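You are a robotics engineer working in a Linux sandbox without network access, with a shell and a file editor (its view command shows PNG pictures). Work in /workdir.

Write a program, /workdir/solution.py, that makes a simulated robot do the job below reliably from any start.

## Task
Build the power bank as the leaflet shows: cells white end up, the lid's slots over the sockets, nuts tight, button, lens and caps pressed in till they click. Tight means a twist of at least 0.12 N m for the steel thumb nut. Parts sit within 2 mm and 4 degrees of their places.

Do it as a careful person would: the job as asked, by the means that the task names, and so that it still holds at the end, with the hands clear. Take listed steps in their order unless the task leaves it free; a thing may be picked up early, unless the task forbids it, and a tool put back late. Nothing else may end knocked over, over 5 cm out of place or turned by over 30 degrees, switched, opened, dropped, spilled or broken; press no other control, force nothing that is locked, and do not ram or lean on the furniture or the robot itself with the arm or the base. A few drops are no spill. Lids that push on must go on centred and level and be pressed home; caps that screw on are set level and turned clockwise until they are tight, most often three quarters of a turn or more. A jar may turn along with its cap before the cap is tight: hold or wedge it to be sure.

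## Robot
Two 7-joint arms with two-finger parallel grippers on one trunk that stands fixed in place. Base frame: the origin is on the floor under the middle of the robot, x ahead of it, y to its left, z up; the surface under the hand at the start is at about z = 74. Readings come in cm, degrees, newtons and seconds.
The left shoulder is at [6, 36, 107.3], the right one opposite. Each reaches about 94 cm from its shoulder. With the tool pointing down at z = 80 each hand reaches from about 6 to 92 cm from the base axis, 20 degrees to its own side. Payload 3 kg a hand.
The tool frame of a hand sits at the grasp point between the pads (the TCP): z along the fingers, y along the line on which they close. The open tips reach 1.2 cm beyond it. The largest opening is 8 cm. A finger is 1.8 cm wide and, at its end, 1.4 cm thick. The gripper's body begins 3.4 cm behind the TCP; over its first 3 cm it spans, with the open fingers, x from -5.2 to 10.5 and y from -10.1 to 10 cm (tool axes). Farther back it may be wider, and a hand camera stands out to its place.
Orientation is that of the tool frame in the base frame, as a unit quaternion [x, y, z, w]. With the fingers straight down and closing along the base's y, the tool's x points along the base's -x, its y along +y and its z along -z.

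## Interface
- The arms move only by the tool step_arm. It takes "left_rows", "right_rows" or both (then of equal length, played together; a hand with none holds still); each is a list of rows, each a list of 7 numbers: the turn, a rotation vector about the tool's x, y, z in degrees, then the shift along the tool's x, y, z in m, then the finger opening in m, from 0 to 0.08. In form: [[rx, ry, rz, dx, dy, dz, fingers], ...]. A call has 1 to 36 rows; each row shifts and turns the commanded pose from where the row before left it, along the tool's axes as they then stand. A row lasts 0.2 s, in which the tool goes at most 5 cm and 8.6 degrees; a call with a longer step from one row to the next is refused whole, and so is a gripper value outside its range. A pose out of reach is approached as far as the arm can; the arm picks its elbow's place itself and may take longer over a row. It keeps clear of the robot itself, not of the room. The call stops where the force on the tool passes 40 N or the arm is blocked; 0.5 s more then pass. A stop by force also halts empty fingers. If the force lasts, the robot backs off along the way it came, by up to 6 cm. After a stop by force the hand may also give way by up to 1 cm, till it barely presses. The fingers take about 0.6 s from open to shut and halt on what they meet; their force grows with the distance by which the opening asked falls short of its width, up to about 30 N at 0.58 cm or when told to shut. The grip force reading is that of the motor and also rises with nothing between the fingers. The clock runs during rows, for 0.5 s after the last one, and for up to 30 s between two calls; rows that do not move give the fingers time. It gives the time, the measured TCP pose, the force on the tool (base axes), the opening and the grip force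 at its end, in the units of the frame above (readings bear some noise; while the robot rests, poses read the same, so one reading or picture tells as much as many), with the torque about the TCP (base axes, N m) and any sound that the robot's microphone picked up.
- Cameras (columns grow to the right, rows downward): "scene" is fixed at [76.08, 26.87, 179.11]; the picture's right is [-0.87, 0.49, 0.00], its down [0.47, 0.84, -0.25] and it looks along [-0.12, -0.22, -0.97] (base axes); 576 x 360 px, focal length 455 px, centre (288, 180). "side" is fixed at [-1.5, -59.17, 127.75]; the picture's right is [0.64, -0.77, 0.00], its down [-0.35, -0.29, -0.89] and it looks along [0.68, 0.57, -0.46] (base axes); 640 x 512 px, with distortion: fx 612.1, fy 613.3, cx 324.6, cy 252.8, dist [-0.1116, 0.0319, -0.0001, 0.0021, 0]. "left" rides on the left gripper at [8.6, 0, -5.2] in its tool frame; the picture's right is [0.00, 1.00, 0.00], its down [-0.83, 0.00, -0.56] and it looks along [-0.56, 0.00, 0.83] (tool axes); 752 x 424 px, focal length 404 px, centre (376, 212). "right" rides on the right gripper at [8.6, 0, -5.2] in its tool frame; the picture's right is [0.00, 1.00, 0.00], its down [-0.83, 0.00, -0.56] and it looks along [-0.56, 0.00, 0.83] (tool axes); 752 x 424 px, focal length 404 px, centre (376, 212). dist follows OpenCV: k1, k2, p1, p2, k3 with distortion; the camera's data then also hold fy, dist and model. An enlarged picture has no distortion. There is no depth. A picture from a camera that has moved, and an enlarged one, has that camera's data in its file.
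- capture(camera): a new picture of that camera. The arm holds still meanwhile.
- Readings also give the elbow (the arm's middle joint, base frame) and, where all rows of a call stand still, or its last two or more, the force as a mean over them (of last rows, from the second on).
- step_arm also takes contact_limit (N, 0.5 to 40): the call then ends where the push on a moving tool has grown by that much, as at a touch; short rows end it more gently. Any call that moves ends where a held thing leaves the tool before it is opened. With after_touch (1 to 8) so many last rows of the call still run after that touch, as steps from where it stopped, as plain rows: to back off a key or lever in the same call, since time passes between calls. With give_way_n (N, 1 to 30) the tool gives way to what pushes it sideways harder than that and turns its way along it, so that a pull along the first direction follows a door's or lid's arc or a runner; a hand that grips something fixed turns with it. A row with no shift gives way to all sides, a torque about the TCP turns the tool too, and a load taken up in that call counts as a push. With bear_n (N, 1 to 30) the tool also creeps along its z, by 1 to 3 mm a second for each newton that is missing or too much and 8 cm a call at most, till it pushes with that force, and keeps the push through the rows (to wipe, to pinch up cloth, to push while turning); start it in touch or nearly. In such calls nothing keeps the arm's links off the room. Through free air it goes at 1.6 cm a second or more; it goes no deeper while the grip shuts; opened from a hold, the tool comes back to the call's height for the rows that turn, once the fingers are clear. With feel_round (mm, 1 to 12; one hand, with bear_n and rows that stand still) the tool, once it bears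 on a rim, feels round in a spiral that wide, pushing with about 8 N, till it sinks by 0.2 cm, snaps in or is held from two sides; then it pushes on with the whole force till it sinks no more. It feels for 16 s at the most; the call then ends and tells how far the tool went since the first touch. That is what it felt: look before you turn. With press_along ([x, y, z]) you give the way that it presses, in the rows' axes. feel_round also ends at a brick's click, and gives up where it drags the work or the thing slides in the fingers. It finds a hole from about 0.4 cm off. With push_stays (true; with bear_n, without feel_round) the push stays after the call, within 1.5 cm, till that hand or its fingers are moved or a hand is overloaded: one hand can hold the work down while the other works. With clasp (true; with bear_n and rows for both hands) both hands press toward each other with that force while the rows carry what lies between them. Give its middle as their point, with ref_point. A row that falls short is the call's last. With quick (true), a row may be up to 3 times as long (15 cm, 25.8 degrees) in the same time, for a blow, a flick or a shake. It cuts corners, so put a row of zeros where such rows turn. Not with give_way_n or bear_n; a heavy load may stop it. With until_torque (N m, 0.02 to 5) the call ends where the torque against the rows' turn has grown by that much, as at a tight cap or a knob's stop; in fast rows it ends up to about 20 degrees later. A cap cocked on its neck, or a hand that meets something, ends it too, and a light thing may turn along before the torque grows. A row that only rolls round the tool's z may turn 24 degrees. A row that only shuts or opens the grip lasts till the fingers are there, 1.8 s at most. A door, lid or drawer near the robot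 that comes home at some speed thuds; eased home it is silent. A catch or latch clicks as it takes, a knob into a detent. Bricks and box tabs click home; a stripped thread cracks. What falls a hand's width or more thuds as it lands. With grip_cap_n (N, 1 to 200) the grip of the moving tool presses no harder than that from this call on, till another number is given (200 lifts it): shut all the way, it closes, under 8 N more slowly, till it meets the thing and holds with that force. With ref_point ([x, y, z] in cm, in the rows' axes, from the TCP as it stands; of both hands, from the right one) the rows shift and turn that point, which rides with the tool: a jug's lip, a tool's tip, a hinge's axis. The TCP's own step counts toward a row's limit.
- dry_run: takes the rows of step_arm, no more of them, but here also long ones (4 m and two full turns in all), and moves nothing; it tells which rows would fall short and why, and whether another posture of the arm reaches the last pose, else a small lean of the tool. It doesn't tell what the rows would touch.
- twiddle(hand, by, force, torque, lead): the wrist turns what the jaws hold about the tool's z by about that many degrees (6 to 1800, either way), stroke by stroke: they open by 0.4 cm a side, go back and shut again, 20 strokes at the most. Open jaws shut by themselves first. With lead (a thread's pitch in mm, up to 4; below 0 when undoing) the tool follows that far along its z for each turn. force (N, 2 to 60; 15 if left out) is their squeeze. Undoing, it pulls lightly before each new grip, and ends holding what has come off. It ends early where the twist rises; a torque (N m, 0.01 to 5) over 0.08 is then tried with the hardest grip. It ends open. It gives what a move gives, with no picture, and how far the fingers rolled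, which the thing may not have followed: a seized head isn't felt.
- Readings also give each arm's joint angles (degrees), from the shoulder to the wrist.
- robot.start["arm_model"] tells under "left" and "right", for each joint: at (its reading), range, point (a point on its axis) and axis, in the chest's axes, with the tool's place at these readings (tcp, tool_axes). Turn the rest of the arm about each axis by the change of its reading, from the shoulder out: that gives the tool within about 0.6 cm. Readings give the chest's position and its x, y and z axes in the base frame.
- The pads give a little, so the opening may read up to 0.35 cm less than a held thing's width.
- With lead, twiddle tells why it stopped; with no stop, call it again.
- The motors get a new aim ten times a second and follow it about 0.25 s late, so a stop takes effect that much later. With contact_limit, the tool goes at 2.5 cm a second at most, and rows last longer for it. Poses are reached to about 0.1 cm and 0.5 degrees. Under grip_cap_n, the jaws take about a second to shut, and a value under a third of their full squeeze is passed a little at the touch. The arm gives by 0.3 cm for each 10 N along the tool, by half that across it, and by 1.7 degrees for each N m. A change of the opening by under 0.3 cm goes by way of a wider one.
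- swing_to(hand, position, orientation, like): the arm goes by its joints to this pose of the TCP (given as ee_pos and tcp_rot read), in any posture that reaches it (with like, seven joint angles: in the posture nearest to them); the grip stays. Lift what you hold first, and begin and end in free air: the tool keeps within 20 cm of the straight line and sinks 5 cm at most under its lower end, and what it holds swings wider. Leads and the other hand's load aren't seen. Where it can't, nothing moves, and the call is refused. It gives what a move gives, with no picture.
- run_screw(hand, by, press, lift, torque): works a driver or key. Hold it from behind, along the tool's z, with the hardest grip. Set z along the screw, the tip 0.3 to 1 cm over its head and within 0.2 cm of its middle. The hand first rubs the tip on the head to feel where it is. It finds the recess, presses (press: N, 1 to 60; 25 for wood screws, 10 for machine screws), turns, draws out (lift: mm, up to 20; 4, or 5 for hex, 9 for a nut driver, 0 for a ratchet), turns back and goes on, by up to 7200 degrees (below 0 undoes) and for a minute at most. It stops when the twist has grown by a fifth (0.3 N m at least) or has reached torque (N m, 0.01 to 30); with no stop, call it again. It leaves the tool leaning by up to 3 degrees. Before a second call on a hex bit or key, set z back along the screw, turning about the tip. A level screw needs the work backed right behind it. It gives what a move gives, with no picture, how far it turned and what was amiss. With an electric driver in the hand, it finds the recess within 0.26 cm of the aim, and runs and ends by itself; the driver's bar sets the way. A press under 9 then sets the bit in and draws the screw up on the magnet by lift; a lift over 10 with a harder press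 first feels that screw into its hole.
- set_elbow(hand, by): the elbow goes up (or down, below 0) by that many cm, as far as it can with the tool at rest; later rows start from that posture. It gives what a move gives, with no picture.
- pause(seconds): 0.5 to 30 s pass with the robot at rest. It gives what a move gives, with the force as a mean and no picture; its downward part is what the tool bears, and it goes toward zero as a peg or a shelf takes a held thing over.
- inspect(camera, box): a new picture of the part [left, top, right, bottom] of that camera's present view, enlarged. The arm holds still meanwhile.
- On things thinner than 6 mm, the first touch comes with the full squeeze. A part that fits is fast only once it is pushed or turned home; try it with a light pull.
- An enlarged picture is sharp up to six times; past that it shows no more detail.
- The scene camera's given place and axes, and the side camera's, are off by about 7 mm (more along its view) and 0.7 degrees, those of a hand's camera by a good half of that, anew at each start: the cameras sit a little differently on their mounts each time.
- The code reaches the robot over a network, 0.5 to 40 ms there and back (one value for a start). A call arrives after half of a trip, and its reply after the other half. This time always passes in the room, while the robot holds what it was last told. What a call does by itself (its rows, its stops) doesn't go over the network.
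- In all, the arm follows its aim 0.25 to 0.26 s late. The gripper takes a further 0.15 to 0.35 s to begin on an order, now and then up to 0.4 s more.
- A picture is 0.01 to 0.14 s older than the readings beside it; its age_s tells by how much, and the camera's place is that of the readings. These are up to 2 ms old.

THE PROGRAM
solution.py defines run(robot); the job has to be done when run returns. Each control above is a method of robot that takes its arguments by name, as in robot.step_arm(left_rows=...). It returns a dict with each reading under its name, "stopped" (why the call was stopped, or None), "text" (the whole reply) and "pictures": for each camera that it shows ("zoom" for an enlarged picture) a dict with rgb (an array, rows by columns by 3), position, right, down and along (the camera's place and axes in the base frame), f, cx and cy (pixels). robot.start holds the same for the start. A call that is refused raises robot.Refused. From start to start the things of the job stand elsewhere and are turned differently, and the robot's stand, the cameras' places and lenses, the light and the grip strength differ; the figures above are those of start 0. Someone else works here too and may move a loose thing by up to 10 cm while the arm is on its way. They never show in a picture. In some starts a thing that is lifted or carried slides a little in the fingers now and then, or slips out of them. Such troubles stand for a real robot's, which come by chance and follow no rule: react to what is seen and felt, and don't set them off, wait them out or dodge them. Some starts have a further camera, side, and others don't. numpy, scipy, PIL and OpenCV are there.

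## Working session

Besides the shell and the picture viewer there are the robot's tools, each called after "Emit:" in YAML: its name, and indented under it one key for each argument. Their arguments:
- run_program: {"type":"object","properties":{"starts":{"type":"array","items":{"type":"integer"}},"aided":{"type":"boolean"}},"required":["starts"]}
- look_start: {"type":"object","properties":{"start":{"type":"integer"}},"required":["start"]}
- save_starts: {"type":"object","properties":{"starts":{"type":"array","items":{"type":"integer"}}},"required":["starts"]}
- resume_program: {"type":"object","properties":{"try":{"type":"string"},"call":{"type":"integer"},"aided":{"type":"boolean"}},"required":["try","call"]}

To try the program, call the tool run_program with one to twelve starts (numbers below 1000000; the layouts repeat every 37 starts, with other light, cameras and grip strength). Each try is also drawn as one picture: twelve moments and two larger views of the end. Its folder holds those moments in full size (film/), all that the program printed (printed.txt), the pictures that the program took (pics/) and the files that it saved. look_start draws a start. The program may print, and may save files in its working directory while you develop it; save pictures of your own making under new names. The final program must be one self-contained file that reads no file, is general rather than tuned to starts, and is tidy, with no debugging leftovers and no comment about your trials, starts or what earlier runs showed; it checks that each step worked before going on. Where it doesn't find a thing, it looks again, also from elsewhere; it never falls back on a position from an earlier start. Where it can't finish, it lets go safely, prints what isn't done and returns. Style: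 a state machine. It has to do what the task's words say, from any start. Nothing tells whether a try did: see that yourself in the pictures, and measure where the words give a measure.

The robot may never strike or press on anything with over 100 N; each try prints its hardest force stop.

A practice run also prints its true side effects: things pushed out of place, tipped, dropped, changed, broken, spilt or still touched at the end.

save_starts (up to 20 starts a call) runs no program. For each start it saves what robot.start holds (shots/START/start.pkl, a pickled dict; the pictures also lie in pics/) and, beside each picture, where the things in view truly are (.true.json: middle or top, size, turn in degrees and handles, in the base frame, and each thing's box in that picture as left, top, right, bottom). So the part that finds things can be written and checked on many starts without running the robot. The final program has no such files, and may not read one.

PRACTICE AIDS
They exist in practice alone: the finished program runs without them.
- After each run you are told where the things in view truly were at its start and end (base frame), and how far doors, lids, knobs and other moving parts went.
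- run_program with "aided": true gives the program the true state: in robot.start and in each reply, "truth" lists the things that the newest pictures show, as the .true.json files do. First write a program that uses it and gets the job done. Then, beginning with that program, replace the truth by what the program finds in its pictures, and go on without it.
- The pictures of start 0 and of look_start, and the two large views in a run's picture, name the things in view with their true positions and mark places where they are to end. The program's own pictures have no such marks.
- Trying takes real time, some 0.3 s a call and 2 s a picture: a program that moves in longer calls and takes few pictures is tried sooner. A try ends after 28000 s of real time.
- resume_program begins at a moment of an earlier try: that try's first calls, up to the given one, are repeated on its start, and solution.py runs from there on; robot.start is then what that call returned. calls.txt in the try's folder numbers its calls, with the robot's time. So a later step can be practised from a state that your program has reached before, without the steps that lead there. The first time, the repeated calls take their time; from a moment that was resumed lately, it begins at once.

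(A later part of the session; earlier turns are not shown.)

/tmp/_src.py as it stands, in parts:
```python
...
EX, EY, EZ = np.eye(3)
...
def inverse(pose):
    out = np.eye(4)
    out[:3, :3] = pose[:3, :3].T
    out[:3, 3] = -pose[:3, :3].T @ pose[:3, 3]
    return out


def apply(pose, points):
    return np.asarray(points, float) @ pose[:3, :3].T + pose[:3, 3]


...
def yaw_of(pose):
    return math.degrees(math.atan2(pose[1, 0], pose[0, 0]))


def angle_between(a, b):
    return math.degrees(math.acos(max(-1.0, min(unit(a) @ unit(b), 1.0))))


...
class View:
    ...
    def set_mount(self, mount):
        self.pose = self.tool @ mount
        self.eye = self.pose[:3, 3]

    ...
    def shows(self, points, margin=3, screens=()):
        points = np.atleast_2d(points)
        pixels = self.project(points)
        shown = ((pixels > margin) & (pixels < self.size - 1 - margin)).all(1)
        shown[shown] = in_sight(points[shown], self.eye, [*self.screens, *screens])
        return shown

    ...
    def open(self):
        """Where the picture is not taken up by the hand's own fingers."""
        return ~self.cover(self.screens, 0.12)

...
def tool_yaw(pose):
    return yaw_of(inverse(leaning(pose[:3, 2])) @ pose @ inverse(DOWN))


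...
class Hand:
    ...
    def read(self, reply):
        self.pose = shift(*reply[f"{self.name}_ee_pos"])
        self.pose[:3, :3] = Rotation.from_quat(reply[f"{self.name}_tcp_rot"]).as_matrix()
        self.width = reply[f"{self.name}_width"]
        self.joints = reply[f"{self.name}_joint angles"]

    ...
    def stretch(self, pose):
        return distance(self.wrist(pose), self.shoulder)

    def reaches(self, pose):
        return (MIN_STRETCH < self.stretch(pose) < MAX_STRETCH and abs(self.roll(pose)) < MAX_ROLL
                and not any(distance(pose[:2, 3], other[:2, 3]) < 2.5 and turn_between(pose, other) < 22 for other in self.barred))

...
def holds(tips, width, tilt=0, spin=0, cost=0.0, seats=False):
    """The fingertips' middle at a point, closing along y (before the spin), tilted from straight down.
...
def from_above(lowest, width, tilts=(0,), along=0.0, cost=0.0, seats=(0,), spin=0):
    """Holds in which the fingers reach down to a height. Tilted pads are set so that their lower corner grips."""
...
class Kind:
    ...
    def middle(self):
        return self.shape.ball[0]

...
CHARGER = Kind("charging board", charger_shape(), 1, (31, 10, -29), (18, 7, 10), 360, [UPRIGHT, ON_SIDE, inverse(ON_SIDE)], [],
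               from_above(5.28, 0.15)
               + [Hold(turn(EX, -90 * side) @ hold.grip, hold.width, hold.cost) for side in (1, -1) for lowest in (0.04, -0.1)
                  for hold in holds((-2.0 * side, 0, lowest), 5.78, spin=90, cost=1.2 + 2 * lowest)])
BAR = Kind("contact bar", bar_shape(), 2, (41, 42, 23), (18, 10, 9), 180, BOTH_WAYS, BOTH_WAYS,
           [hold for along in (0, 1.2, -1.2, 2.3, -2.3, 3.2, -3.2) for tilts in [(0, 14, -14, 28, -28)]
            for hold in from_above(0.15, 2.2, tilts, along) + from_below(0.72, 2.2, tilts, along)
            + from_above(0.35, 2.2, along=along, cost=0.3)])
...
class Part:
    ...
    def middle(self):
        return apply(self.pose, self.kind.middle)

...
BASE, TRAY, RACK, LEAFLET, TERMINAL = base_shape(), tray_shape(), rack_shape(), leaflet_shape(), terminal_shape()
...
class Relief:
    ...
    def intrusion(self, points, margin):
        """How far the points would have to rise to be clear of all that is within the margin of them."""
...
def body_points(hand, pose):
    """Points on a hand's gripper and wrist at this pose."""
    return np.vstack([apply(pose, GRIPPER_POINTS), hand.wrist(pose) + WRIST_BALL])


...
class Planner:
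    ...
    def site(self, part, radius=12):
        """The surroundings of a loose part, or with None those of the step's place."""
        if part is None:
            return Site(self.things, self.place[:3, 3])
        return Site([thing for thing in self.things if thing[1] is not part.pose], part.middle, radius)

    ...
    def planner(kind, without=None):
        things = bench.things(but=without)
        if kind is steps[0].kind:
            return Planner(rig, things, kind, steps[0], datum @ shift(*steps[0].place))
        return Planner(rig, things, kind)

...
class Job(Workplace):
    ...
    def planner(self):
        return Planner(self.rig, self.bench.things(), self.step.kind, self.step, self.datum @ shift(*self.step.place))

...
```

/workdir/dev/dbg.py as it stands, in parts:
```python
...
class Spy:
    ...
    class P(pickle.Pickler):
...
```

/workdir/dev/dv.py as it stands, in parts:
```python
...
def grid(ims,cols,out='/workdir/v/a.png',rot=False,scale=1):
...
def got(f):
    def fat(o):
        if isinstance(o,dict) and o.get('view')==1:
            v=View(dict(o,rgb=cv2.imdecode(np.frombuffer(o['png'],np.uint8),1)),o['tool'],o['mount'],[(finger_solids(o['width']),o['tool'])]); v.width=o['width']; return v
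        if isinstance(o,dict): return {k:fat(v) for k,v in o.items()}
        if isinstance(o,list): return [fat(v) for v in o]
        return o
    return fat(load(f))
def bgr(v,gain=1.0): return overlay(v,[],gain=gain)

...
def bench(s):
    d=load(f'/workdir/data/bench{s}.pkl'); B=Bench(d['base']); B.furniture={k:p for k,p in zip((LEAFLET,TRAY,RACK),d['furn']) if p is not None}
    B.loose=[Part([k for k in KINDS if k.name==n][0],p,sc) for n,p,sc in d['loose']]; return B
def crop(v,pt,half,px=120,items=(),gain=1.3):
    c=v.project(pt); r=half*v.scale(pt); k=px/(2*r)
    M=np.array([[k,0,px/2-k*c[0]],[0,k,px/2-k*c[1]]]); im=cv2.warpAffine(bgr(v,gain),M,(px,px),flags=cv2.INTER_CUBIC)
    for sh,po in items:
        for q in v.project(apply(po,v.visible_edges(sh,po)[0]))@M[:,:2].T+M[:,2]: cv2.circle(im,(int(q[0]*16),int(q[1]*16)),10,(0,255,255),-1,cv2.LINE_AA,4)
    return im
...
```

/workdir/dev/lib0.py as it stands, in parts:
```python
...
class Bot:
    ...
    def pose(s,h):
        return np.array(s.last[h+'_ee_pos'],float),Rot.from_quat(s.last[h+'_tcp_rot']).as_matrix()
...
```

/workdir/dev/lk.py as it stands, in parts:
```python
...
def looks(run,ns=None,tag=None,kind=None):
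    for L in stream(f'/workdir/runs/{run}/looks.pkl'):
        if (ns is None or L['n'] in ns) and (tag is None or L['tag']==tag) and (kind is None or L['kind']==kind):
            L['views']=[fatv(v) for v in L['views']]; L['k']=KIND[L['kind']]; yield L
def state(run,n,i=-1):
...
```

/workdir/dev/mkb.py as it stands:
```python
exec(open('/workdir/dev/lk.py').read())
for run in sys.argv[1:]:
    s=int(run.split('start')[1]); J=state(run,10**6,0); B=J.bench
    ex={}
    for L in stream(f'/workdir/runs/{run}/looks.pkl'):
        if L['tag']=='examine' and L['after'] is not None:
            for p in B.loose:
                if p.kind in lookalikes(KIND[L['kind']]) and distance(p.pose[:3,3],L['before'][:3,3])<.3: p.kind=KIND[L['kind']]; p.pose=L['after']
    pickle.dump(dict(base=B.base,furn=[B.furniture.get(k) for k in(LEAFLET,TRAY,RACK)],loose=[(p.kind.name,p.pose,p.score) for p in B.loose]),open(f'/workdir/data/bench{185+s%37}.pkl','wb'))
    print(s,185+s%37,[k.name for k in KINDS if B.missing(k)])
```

View /workdir/runs/040_start255/film.png

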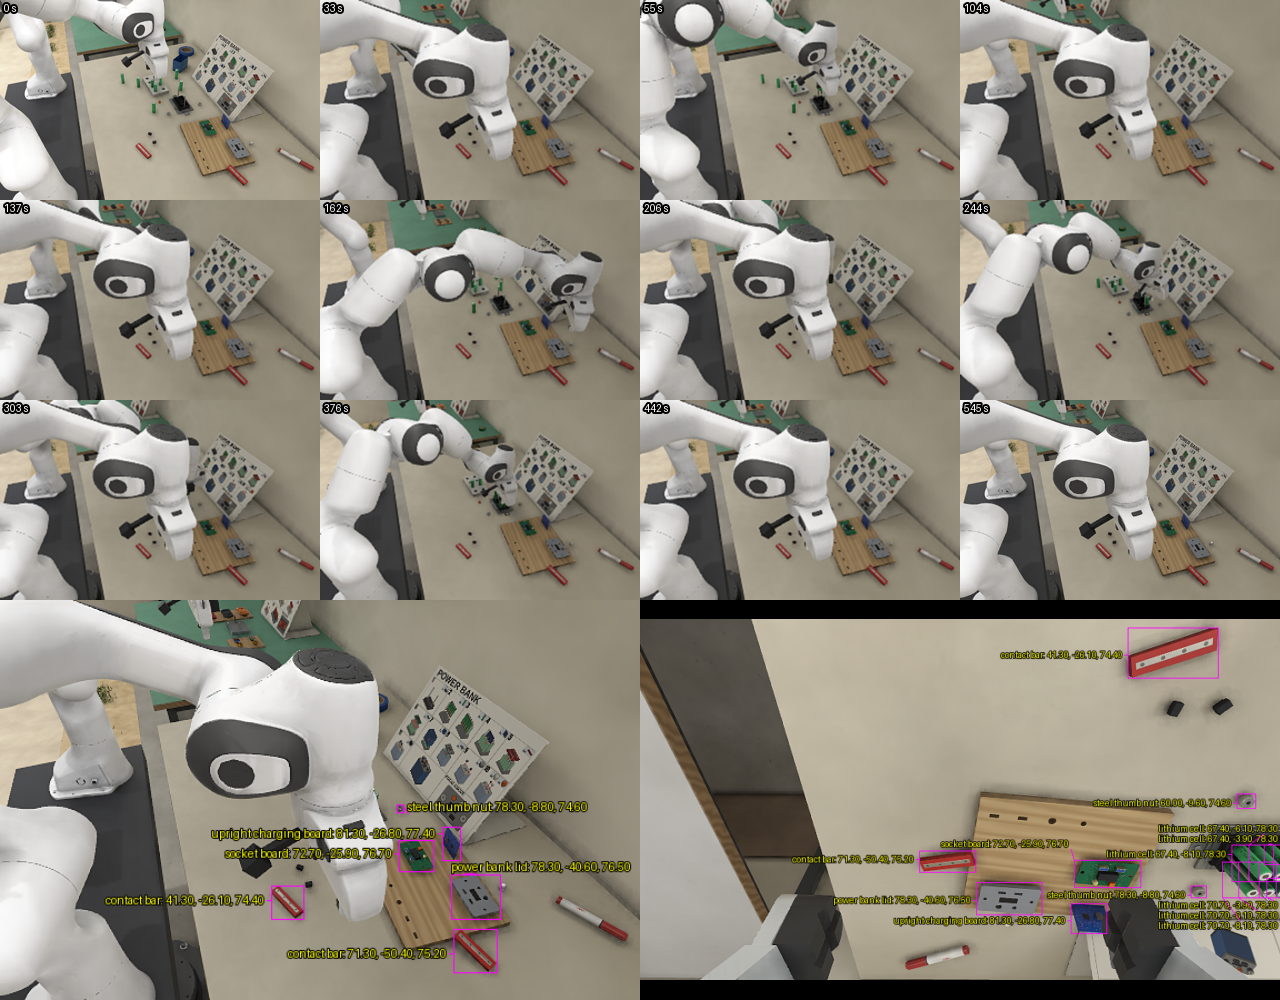

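```bash
cd /workdir; export OMP_NUM_THREADS=1; python3 dev/mkb.py 040_start25{3,4,5,6,7,8}; cat dev/cases.py; sed -n 40,200p dev/dv.py | grep -n "^def \|^[A-Z]" ; cat > /tmp/t1.py <<'EOF'
exec(open('/workdir/dev/lk.py').read())
J=state('040_start255',329); B=J.bench
print({n:(B.furniture[k][:3,3].round(1),round(yaw_of(B.furniture[k]))) for n,k in dict(l=LEAFLET,t=TRAY,r=RACK).items()})
p=[p for p in B.loose if p.kind is CHARGER][0]; P=J.planner(); site=P.site(p)
for hold in CHARGER.holds[:2]+from_above(5.28,.15,(15,-15,28,-28)):
    tool=p.pose@hold.grip; h=J.rig.right
    print(round(tool_yaw(tool)),round(angle_between(tool[:3,2],-EZ)),'str',round(h.stretch(tool),1),h.reaches(tool),[round(site.coarse.intrusion(body_points(h,tool),m),2) for m in(0,.25,.5,.75)])
J=state('040_start258',399); B=J.bench
print({n:(B.furniture[k][:3,3].round(1),round(yaw_of(B.furniture[k]))) for n,k in dict(l=LEAFLET,t=TRAY,r=RACK).items()})
p=[p for p in B.loose if p.kind is BAR][0]; print(p.pose,p.doomed,p.sure)
EOF
python3 /tmp/t1.py; W=200 P="route" dev/ev 040_start258 | head -5
```

```text
253 216 []
254 217 []
255 218 []
256 219 ['nut', 'lens']
257 220 []
258 221 []
exec(open('/workdir/dev/tplan.py').read())
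def draw(B,centre,half=11,px=300,mark=None,built=False):
    r=Relief(B.things(),centre,half,2*half/px); h=r.widened[0]
    im=cv2.applyColorMap(np.uint8(np.clip(np.sqrt(np.maximum(h,0)/11),0,1)*255),cv2.COLORMAP_TURBO); im[h<.01]=(60,60,60)
    im=im.T.transpose(1,2,0) if 0 else im.transpose(1,0,2)[::-1,::-1].copy()
    return im
if __name__=='__main__' and sys.argv[0].endswith('cases.py'):
    ims=[]
    for a in sys.argv[1:]:
        s,k,*xy=a.split(','); B=bench(int(s)); ps=[p for p in B.loose if p.kind.name.startswith(k)]
        ps=[min(ps,key=lambda p:distance(p.middle[:2],np.array(xy,float)))] if xy else ps
        for p in ps: ims.append(label(draw(B,p.middle),f"{s} {k}{mode(p)} {p.middle[0]:.1f},{p.middle[1]:.1f},{p.middle[2]-74:.1f}"))
    grid(ims,5)
17:def got(f):
25:def bgr(v,gain=1.0): return overlay(v,[],gain=gain)
27:def scene(s):
35:def ortho(views,z=74.,res=8,xr=(28,104),yr=(-66,56)):
44:def tri(*pairs):
49:def bench(s):
52:def crop(v,pt,half,px=120,items=(),gain=1.3):
58:def oblique(vs,pt):
62:def mode(p):
64:KIND={k.name:k for k in KINDS}
{'l': (array([86.3, -5. , 74. ]), -90), 't': (array([ 72. , -33.4,  74. ]), -96), 'r': (array([61.9, 15.5, 74. ]), -88)}
-95 3 str 68.7 True [np.float64(-0.03), np.float64(0.4), np.float64(0.83), np.float64(1.27)]
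85 3 str 68.7 True [np.float64(0.37), np.float64(0.8), np.float64(1.24), np.float64(1.67)]
-95 15 str 70.1 True [np.float64(0.51), np.float64(0.94), np.float64(1.38), np.float64(1.81)]
85 15 str 70.1 True [np.float64(1.18), np.float64(1.61), np.float64(2.04), np.float64(2.48)]
-96 15 str 67.8 True [np.float64(-1.43), np.float64(-1.0), np.float64(-0.56), np.float64(-0.13)]
84 15 str 67.8 True [np.float64(-0.54), np.float64(-0.1), np.float64(0.45), np.float64(0.88)]
-95 28 str 71.5 False [np.float64(1.22), np.float64(1.65), np.float64(2.09), np.float64(2.52)]
85 28 str 71.5 False [np.float64(2.11), np.float64(2.54), np.float64(2.98), np.float64(3.41)]
-96 28 str 67.4 True [np.float64(-6.75), np.float64(-6.7), np.float64(-5.47), np.float64(-1.89)]
84 28 str 67.4 True [np.float64(-2.68), np.float64(-2.68), np.float64(-2.68), np.float64(-0.99)]
{'l': (array([91.1,  6. , 74. ]), -91), 't': (array([ 72.5, -19.5,  74. ]), -90), 'r': (array([68.9, 28.6, 74. ]), -95)}
[[ 0.991 -0.135  0.001 83.446]
 [ 0.135  0.991 -0.    -2.705]
 [-0.001  0.     1.    74.013]
 [ 0.     0.     0.     1.   ]] True True
 route ('cap', '+z', ([66.05, 7.72, 74.67])) pickLt15y-59o2.98^0.00c1.8 > put_downLt15y-90o2.98^0.00c3.5
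 route ('cap', '+z', ([52. , -4. , 74.68])) put_downLt15y-90o2.98^0.00c3.5
 route ('cell', '+z', ([56.25, 36.31, 77.25])) pickLt0y-45o3.22^0.00c0.0 > carryLt0y-30o3.22^0.00c0.3
 route ('cell', '+z', ([75.64, 8.14, 78.36])) carryLt0y-30o3.22^0.00c0.3
 route ('cell', '+z', ([78.31, 37.27, 77.23])) pickLt0y-45o3.22^0.00c0.0 > carryLt0y0o3.22^0.00c1.1
```

```bash
cd /workdir; export OMP_NUM_THREADS=1; python3 dev/lk.py 040_start254:510,521 040_start250:485 040_start256:542,545
```

```text
(no output)
```

View /workdir/v/a.png

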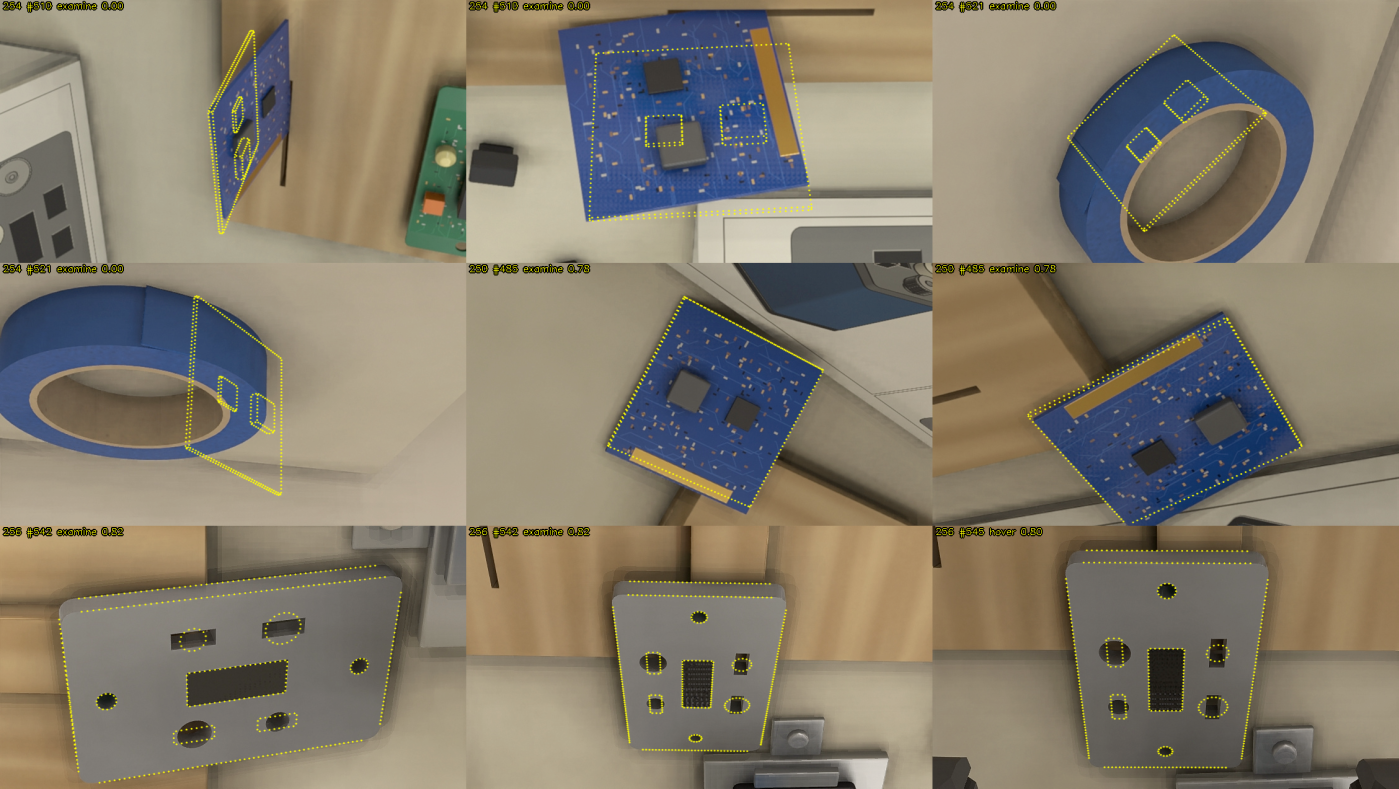

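```bash
cd /workdir; for s in 253 254 255 256 257 258 250; do d=runs/040_start$s; echo $s $(stat -c %y $d/log.txt | cut -c12-19) $(stat -c %y $d/out.pkl | cut -c12-19) $(stat -c %y $d/looks.pkl| cut -c12-19) $(stat -c %y $d/film.png| cut -c12-19) pics $(ls $d/pics | wc -l) $(tail -1 $d/printed.txt | cut -c1-30); done; nproc; free -m; df -h /workdir | tail -1; du -sh runs; cat src/b_shapes.py
```

```text
253 16:42:28 16:26:14 16:42:06 00:00:00 pics 326 1230s calls 785 cpu 78 MB 391;
254 16:36:23 16:26:09 16:36:21 00:00:00 pics 530 762s calls 674 cpu 91 MB 367;
255 16:33:25 16:25:43 16:31:29 00:00:00 pics 412 545s calls 490 cpu 74 MB 367;
256 17:33:22 16:25:47 17:25:55 00:00:00 pics 372 2999s calls 1339 cpu 93 MB 399
257 16:44:27 16:26:10 16:44:26 00:00:00 pics 358 1419s calls 841 cpu 74 MB 367;
258 16:35:13 16:25:47 16:33:44 00:00:00 pics 432 669s calls 567 cpu 94 MB 470;
250 16:34:47 16:25:48 16:34:18 00:00:00 pics 430 660s calls 574 cpu 79 MB 383;
2
               total        used        free      shared  buff/cache   available
Mem:            3987         358        3362          13         510        3629
Swap:              0           0           0
/dev/vda        252G  5.0G   77G   7% /
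3.4G	runs


# ----------------------------------------------------------------------------------------------
# Shapes: the edges that show in a picture, and convex solids that hide what lies behind them
# ----------------------------------------------------------------------------------------------

class Shape:
    def __init__(self, spacing=0.25, outline_only=False):
        self.spacing = spacing
        self.outline_only = outline_only    # for a dark thing with soft edges
        self.points = np.zeros((0, 3))
        self.tangents = np.zeros((0, 3))
        self.solids = []        # (normals, offsets): inside is normals @ p <= offsets
        self.barrels = []       # (x, y, z0, z1, r0, r1): their outline depends on the view
        self.corners = []       # the corner points of each solid
        self.skin = np.zeros((0, 3))

    def line(self, a, b):
        a, b = np.array(a, float), np.array(b, float)
        n = max(2, round(distance(a, b) / self.spacing))
        self.points = np.vstack([self.points, a + np.outer((np.arange(n) + 0.5) / n, b - a)])
        self.tangents = np.vstack([self.tangents, np.tile(unit(b - a), (n, 1))])
        return self

    def circle(self, x, y, z, r):
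        n = max(14, round(2 * math.pi * r / self.spacing))
        a = 2 * math.pi * (np.arange(n) + 0.5) / n
        self.points = np.vstack([self.points, np.c_[x + r * np.cos(a), y + r * np.sin(a), np.full(n, z)]])
        self.tangents = np.vstack([self.tangents, np.c_[-np.sin(a), np.cos(a), np.zeros(n)]])
        return self

    def rectangle(self, x, y, z, length, width, corner=0.0):
        a, b = length / 2, width / 2
        for s in (-1, 1):
            self.line((x - a + corner, y + s * b, z), (x + a - corner, y + s * b, z))
            self.line((x + s * a, y - b + corner, z), (x + s * a, y + b - corner, z))
        return self

    def block(self, x, y, z0, z1, length, width):
        """A box that hides things but has no edges to look for."""
        low, high = np.array([x - length / 2, y - width / 2, z0]), np.array([x + length / 2, y + width / 2, z1])
        self.solids.append((np.vstack([np.eye(3), -np.eye(3)]), np.r_[high, -low]))
        self.corners.append(np.array(list(itertools.product(*zip(low, high)))))
        axes = [np.linspace(a, b, 2 + int((b - a) / 0.5)) for a, b in zip(low, high)]
        grid = np.stack(np.meshgrid(*axes), -1).reshape(-1, 3)
        self.skin = np.vstack([self.skin, grid[((grid == low) | (grid == high)).any(1)]])
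        return self

    def box(self, x, y, z0, z1, length, width, corner=0.0, foot=True):
        self.rectangle(x, y, z1, length, width, corner)
        if foot:
            self.rectangle(x, y, z0, length, width, corner)
        if not corner and z1 - z0 > 0.25:
            for a in (-length / 2, length / 2):
                for b in (-width / 2, width / 2):
                    self.line((x + a, y + b, z0), (x + a, y + b, z1))
        return self.block(x, y, z0, z1, length, width)

    def barrel(self, x, y, z0, z1, r0, r1=None, rims=(True, True)):
        r1 = r0 if r1 is None else r1
        for z, r, shows in zip((z0, z1), (r0, r1), rims):
            if shows:
                self.circle(x, y, z, r)
        self.barrels.append((x, y, z0, z1, r0, r1))
        a = np.arange(20) * math.pi / 10
        slope = (r0 - r1) / (z1 - z0)
        sides = np.c_[np.cos(a), np.sin(a), np.full(20, slope)] / math.hypot(1, slope)
        offsets = sides @ [x, y, z0] + 0.987 * r0 / math.hypot(1, slope)
        self.solids.append((np.vstack([sides, EZ, -EZ]), np.r_[offsets, z1, -z0]))
        self.corners.append(np.vstack([np.c_[x + r * np.cos(a), y + r * np.sin(a), np.full(20, z)]
                                       for z, r in ((z0, r0), (z1, r1))]))
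        for t in np.linspace(0, 1, 2 + int((z1 - z0) / 0.5)):
            r = r0 + t * (r1 - r0)
            ring = np.c_[x + r * np.cos(a[::2]), y + r * np.sin(a[::2]), np.full(10, z0 + t * (z1 - z0))]
            self.skin = np.vstack([self.skin, ring])
        return self

    def hull(self, corners):
        """A convex solid with no edges to look for."""
        planes = np.unique(ConvexHull(corners).equations.round(6), axis=0)
        self.solids.append((planes[:, :3], -planes[:, 3]))
        return self

    def moved(self, pose):
        """The same shape, which must have no barrels, in another frame."""
        self.points, self.skin = apply(pose, self.points), apply(pose, self.skin)
        self.tangents = self.tangents @ pose[:3, :3].T
        self.corners = [apply(pose, corners) for corners in self.corners]
        self.solids = [(normals @ pose[:3, :3].T, offsets + normals @ pose[:3, :3].T @ pose[:3, 3])
                       for normals, offsets in self.solids]
        return self

    @cached_property
    def ball(self):
        """The centre and the radius of a ball round the finished shape."""
        centre = (self.skin.min(0) + self.skin.max(0)) / 2
        return centre, float(np.linalg.norm(self.skin - centre, axis=1).max()) + 0.1

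    def edges(self, eye):
        """Points and tangents of all edges and outlines, for an eye at this place in the shape's frame."""
        points, tangents = [self.points], [self.tangents]
        for x, y, z0, z1, r0, r1 in self.barrels:
            away = math.hypot(eye[0] - x, eye[1] - y)
            reach = r0 + (r1 - r0) * (eye[2] - z0) / (z1 - z0)
            if away <= abs(reach) * 1.05:
                continue
            n = max(2, round((z1 - z0) / self.spacing))
            for s in (-1, 1):
                a = math.atan2(eye[1] - y, eye[0] - x) + s * math.acos(reach / away)
                low = np.array([x + r0 * math.cos(a), y + r0 * math.sin(a), z0])
                high = np.array([x + r1 * math.cos(a), y + r1 * math.sin(a), z1])
                points.append(low + np.outer((np.arange(n) + 0.5) / n, high - low))
                tangents.append(np.tile(unit(high - low), (n, 1)))
        return np.vstack(points), np.vstack(tangents)

    def visible(self, points, tangents, eye):
        """Which of these edge points the eye can make out."""
        seen = ~self.hides(points, eye)
        if self.outline_only:
            aside = np.cross(tangents, points - eye)
            aside *= 0.03 / np.maximum(np.linalg.norm(aside, axis=1, keepdims=True), 1e-9)
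            seen &= ~(self.hides(2 * (points + aside) - eye, eye) & self.hides(2 * (points - aside) - eye, eye))
        return seen

    def hides(self, points, eye, grow=-0.012):
        """Which of the points lie behind or inside this shape, seen from the eye."""
        hidden = np.zeros(len(points), bool)
        for normals, offsets in self.solids:
            levels = normals @ points.T
            rate = (normals @ eye)[:, None] - levels
            at = (offsets[:, None] + grow - levels) / np.where(np.abs(rate) < 1e-9, 1e-9, rate)
            enter = np.where(rate <= -1e-9, at, 0.0).max(0)
            leave = np.where(rate > -1e-9, at, 1.0).min(0)
            hidden |= np.maximum(enter, 0.0) < np.minimum(leave, 1.0)
        return hidden

    def holds_any(self, points, grow):
        """Whether one of the points lies inside this shape, grown by so much."""
        return any((normals @ points.T < offsets[:, None] + grow).all(0).any() for normals, offsets in self.solids)


def in_sight(points, eye, things, grow=0.04):
    """Which of the points the eye sees past these things, each a (shape, pose)."""
    shown = np.ones(len(points), bool)
    if len(points):
        middle = points.mean(0)
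        sight, girth = middle - eye, np.linalg.norm(points - middle, axis=1).max()
        for shape, pose in things:
            centre = apply(pose, shape.ball[0]) - eye
            nearest = sight * max(0.0, min(centre @ sight / (sight @ sight), 1.0))
            if shown.any() and distance(centre, nearest) < shape.ball[1] + girth:
                back = inverse(pose)
                shown[shown] = ~shape.hides(apply(back, points[shown]), apply(back, eye), grow)
    return shown
```

```bash
cd /workdir; export OMP_NUM_THREADS=1; python3 dev/lk.py 040_start256:560,578 040_start254:455 040_start250:388,438; grep -h "look#.* \(hand\|place\) charging" runs/040_start25[367]/log.txt | head
```

```text
  look#388 hand charging board score 0.84 moved [ 0.04  3.99  1.09 41.4  -0.04 -0.37]
  look#397 place charging board score 0.67 moved [-0.03  0.    0.04 -0.01  0.34  0.05]
  look#383 hand charging board score 0.76 moved [-0.07  1.74  0.43 19.54  0.5   0.69]
  look#390 place charging board score 0.71 moved [ 0.07  0.   -0.09 -0.32 -0.49  0.18]
  look#433 hand charging board score 0.71 moved [-0.13  1.64 -0.15 16.01  0.8   0.32]
  look#441 place charging board score 0.70 moved [-0.05  0.01  0.12 -0.2   1.09 -0.14]
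```

View /workdir/v/a.png

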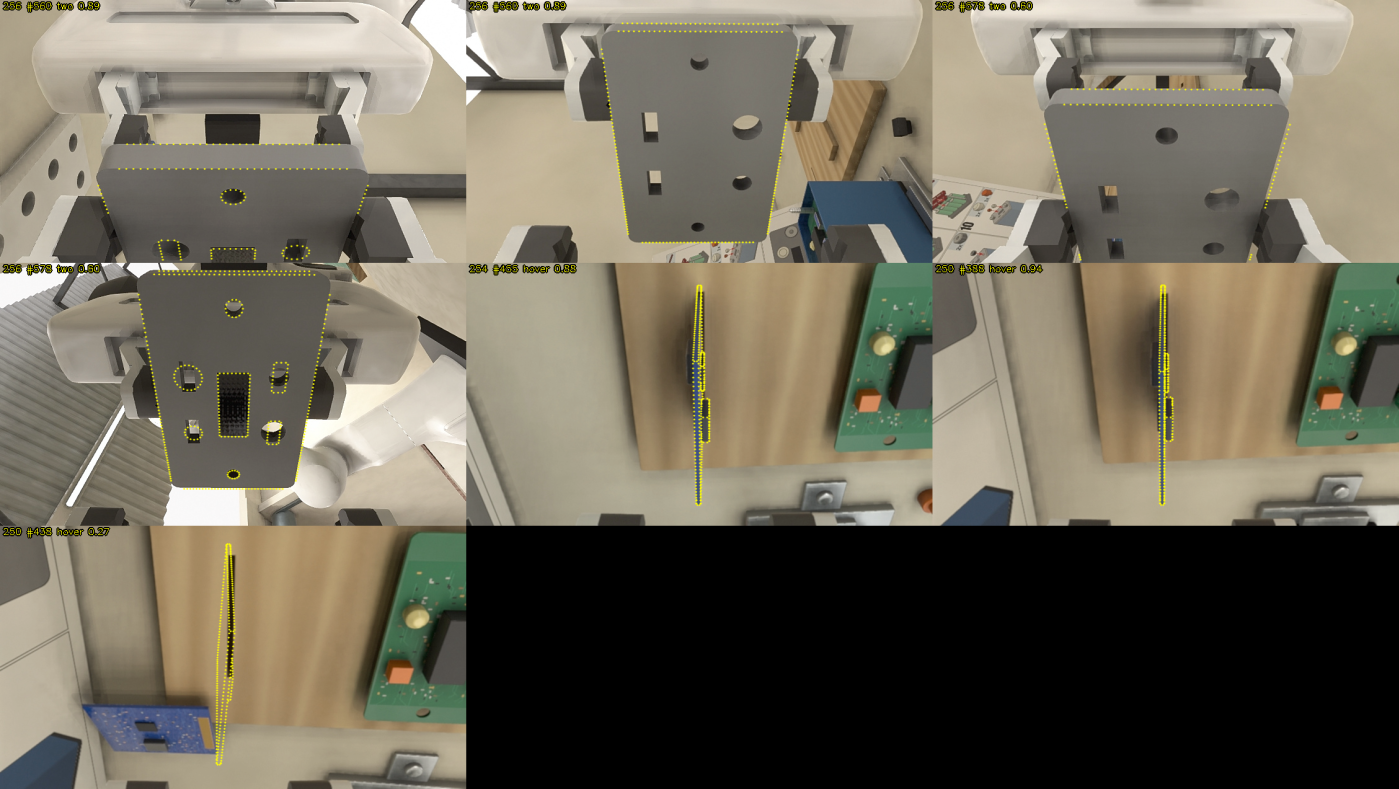

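```bash
cd /workdir; export OMP_NUM_THREADS=1; cat > /tmp/t2.py <<'EOF'
exec(open('/workdir/dev/lk.py').read())
ims=[]
for run,n in (('040_start254',455),):
    for L in looks(run,[n]): ims.append(bgr(L['views'][0],1.6))
# survey views that see the far face
for run in ('040_start253','040_start254','040_start256'):
    o=got(f'/workdir/runs/{run}/out.pkl'); J=state(run,10**6,0); p=[p for p in J.bench.loose if p.kind is CHARGER][0]
    vs=[v for s in o['survey'] for v in s['tiles']]
    for s in o['survey']:
        for v in s['tiles']: v.set_mount(o['cal'][s['hand']]['mount'])
    vs=[v for v in vs if v.shows(p.middle[None],40).all()]
    vs.sort(key=lambda v:-apply(inverse(p.pose),v.eye)[1])
    for v in (vs[0],vs[-1]): print(apply(inverse(p.pose),v.eye)); ims.append(crop(v,p.middle,4.5,400,gain=1.5))
grid([cv2.resize(i,(int(i.shape[1]*400/i.shape[0]),400)) for i in ims[1:]]+[ims[0][:400,176:576]],4,scale=.9)
EOF
python3 /tmp/t2.py
```

```text
[ 0.896  4.512 46.614]
[  2.054 -13.337  45.431]
[ 5.817  4.072 45.979]
[  7.036 -13.882  45.134]
[-1.112 -0.361 45.176]
[  0.737 -18.186  44.071]
```

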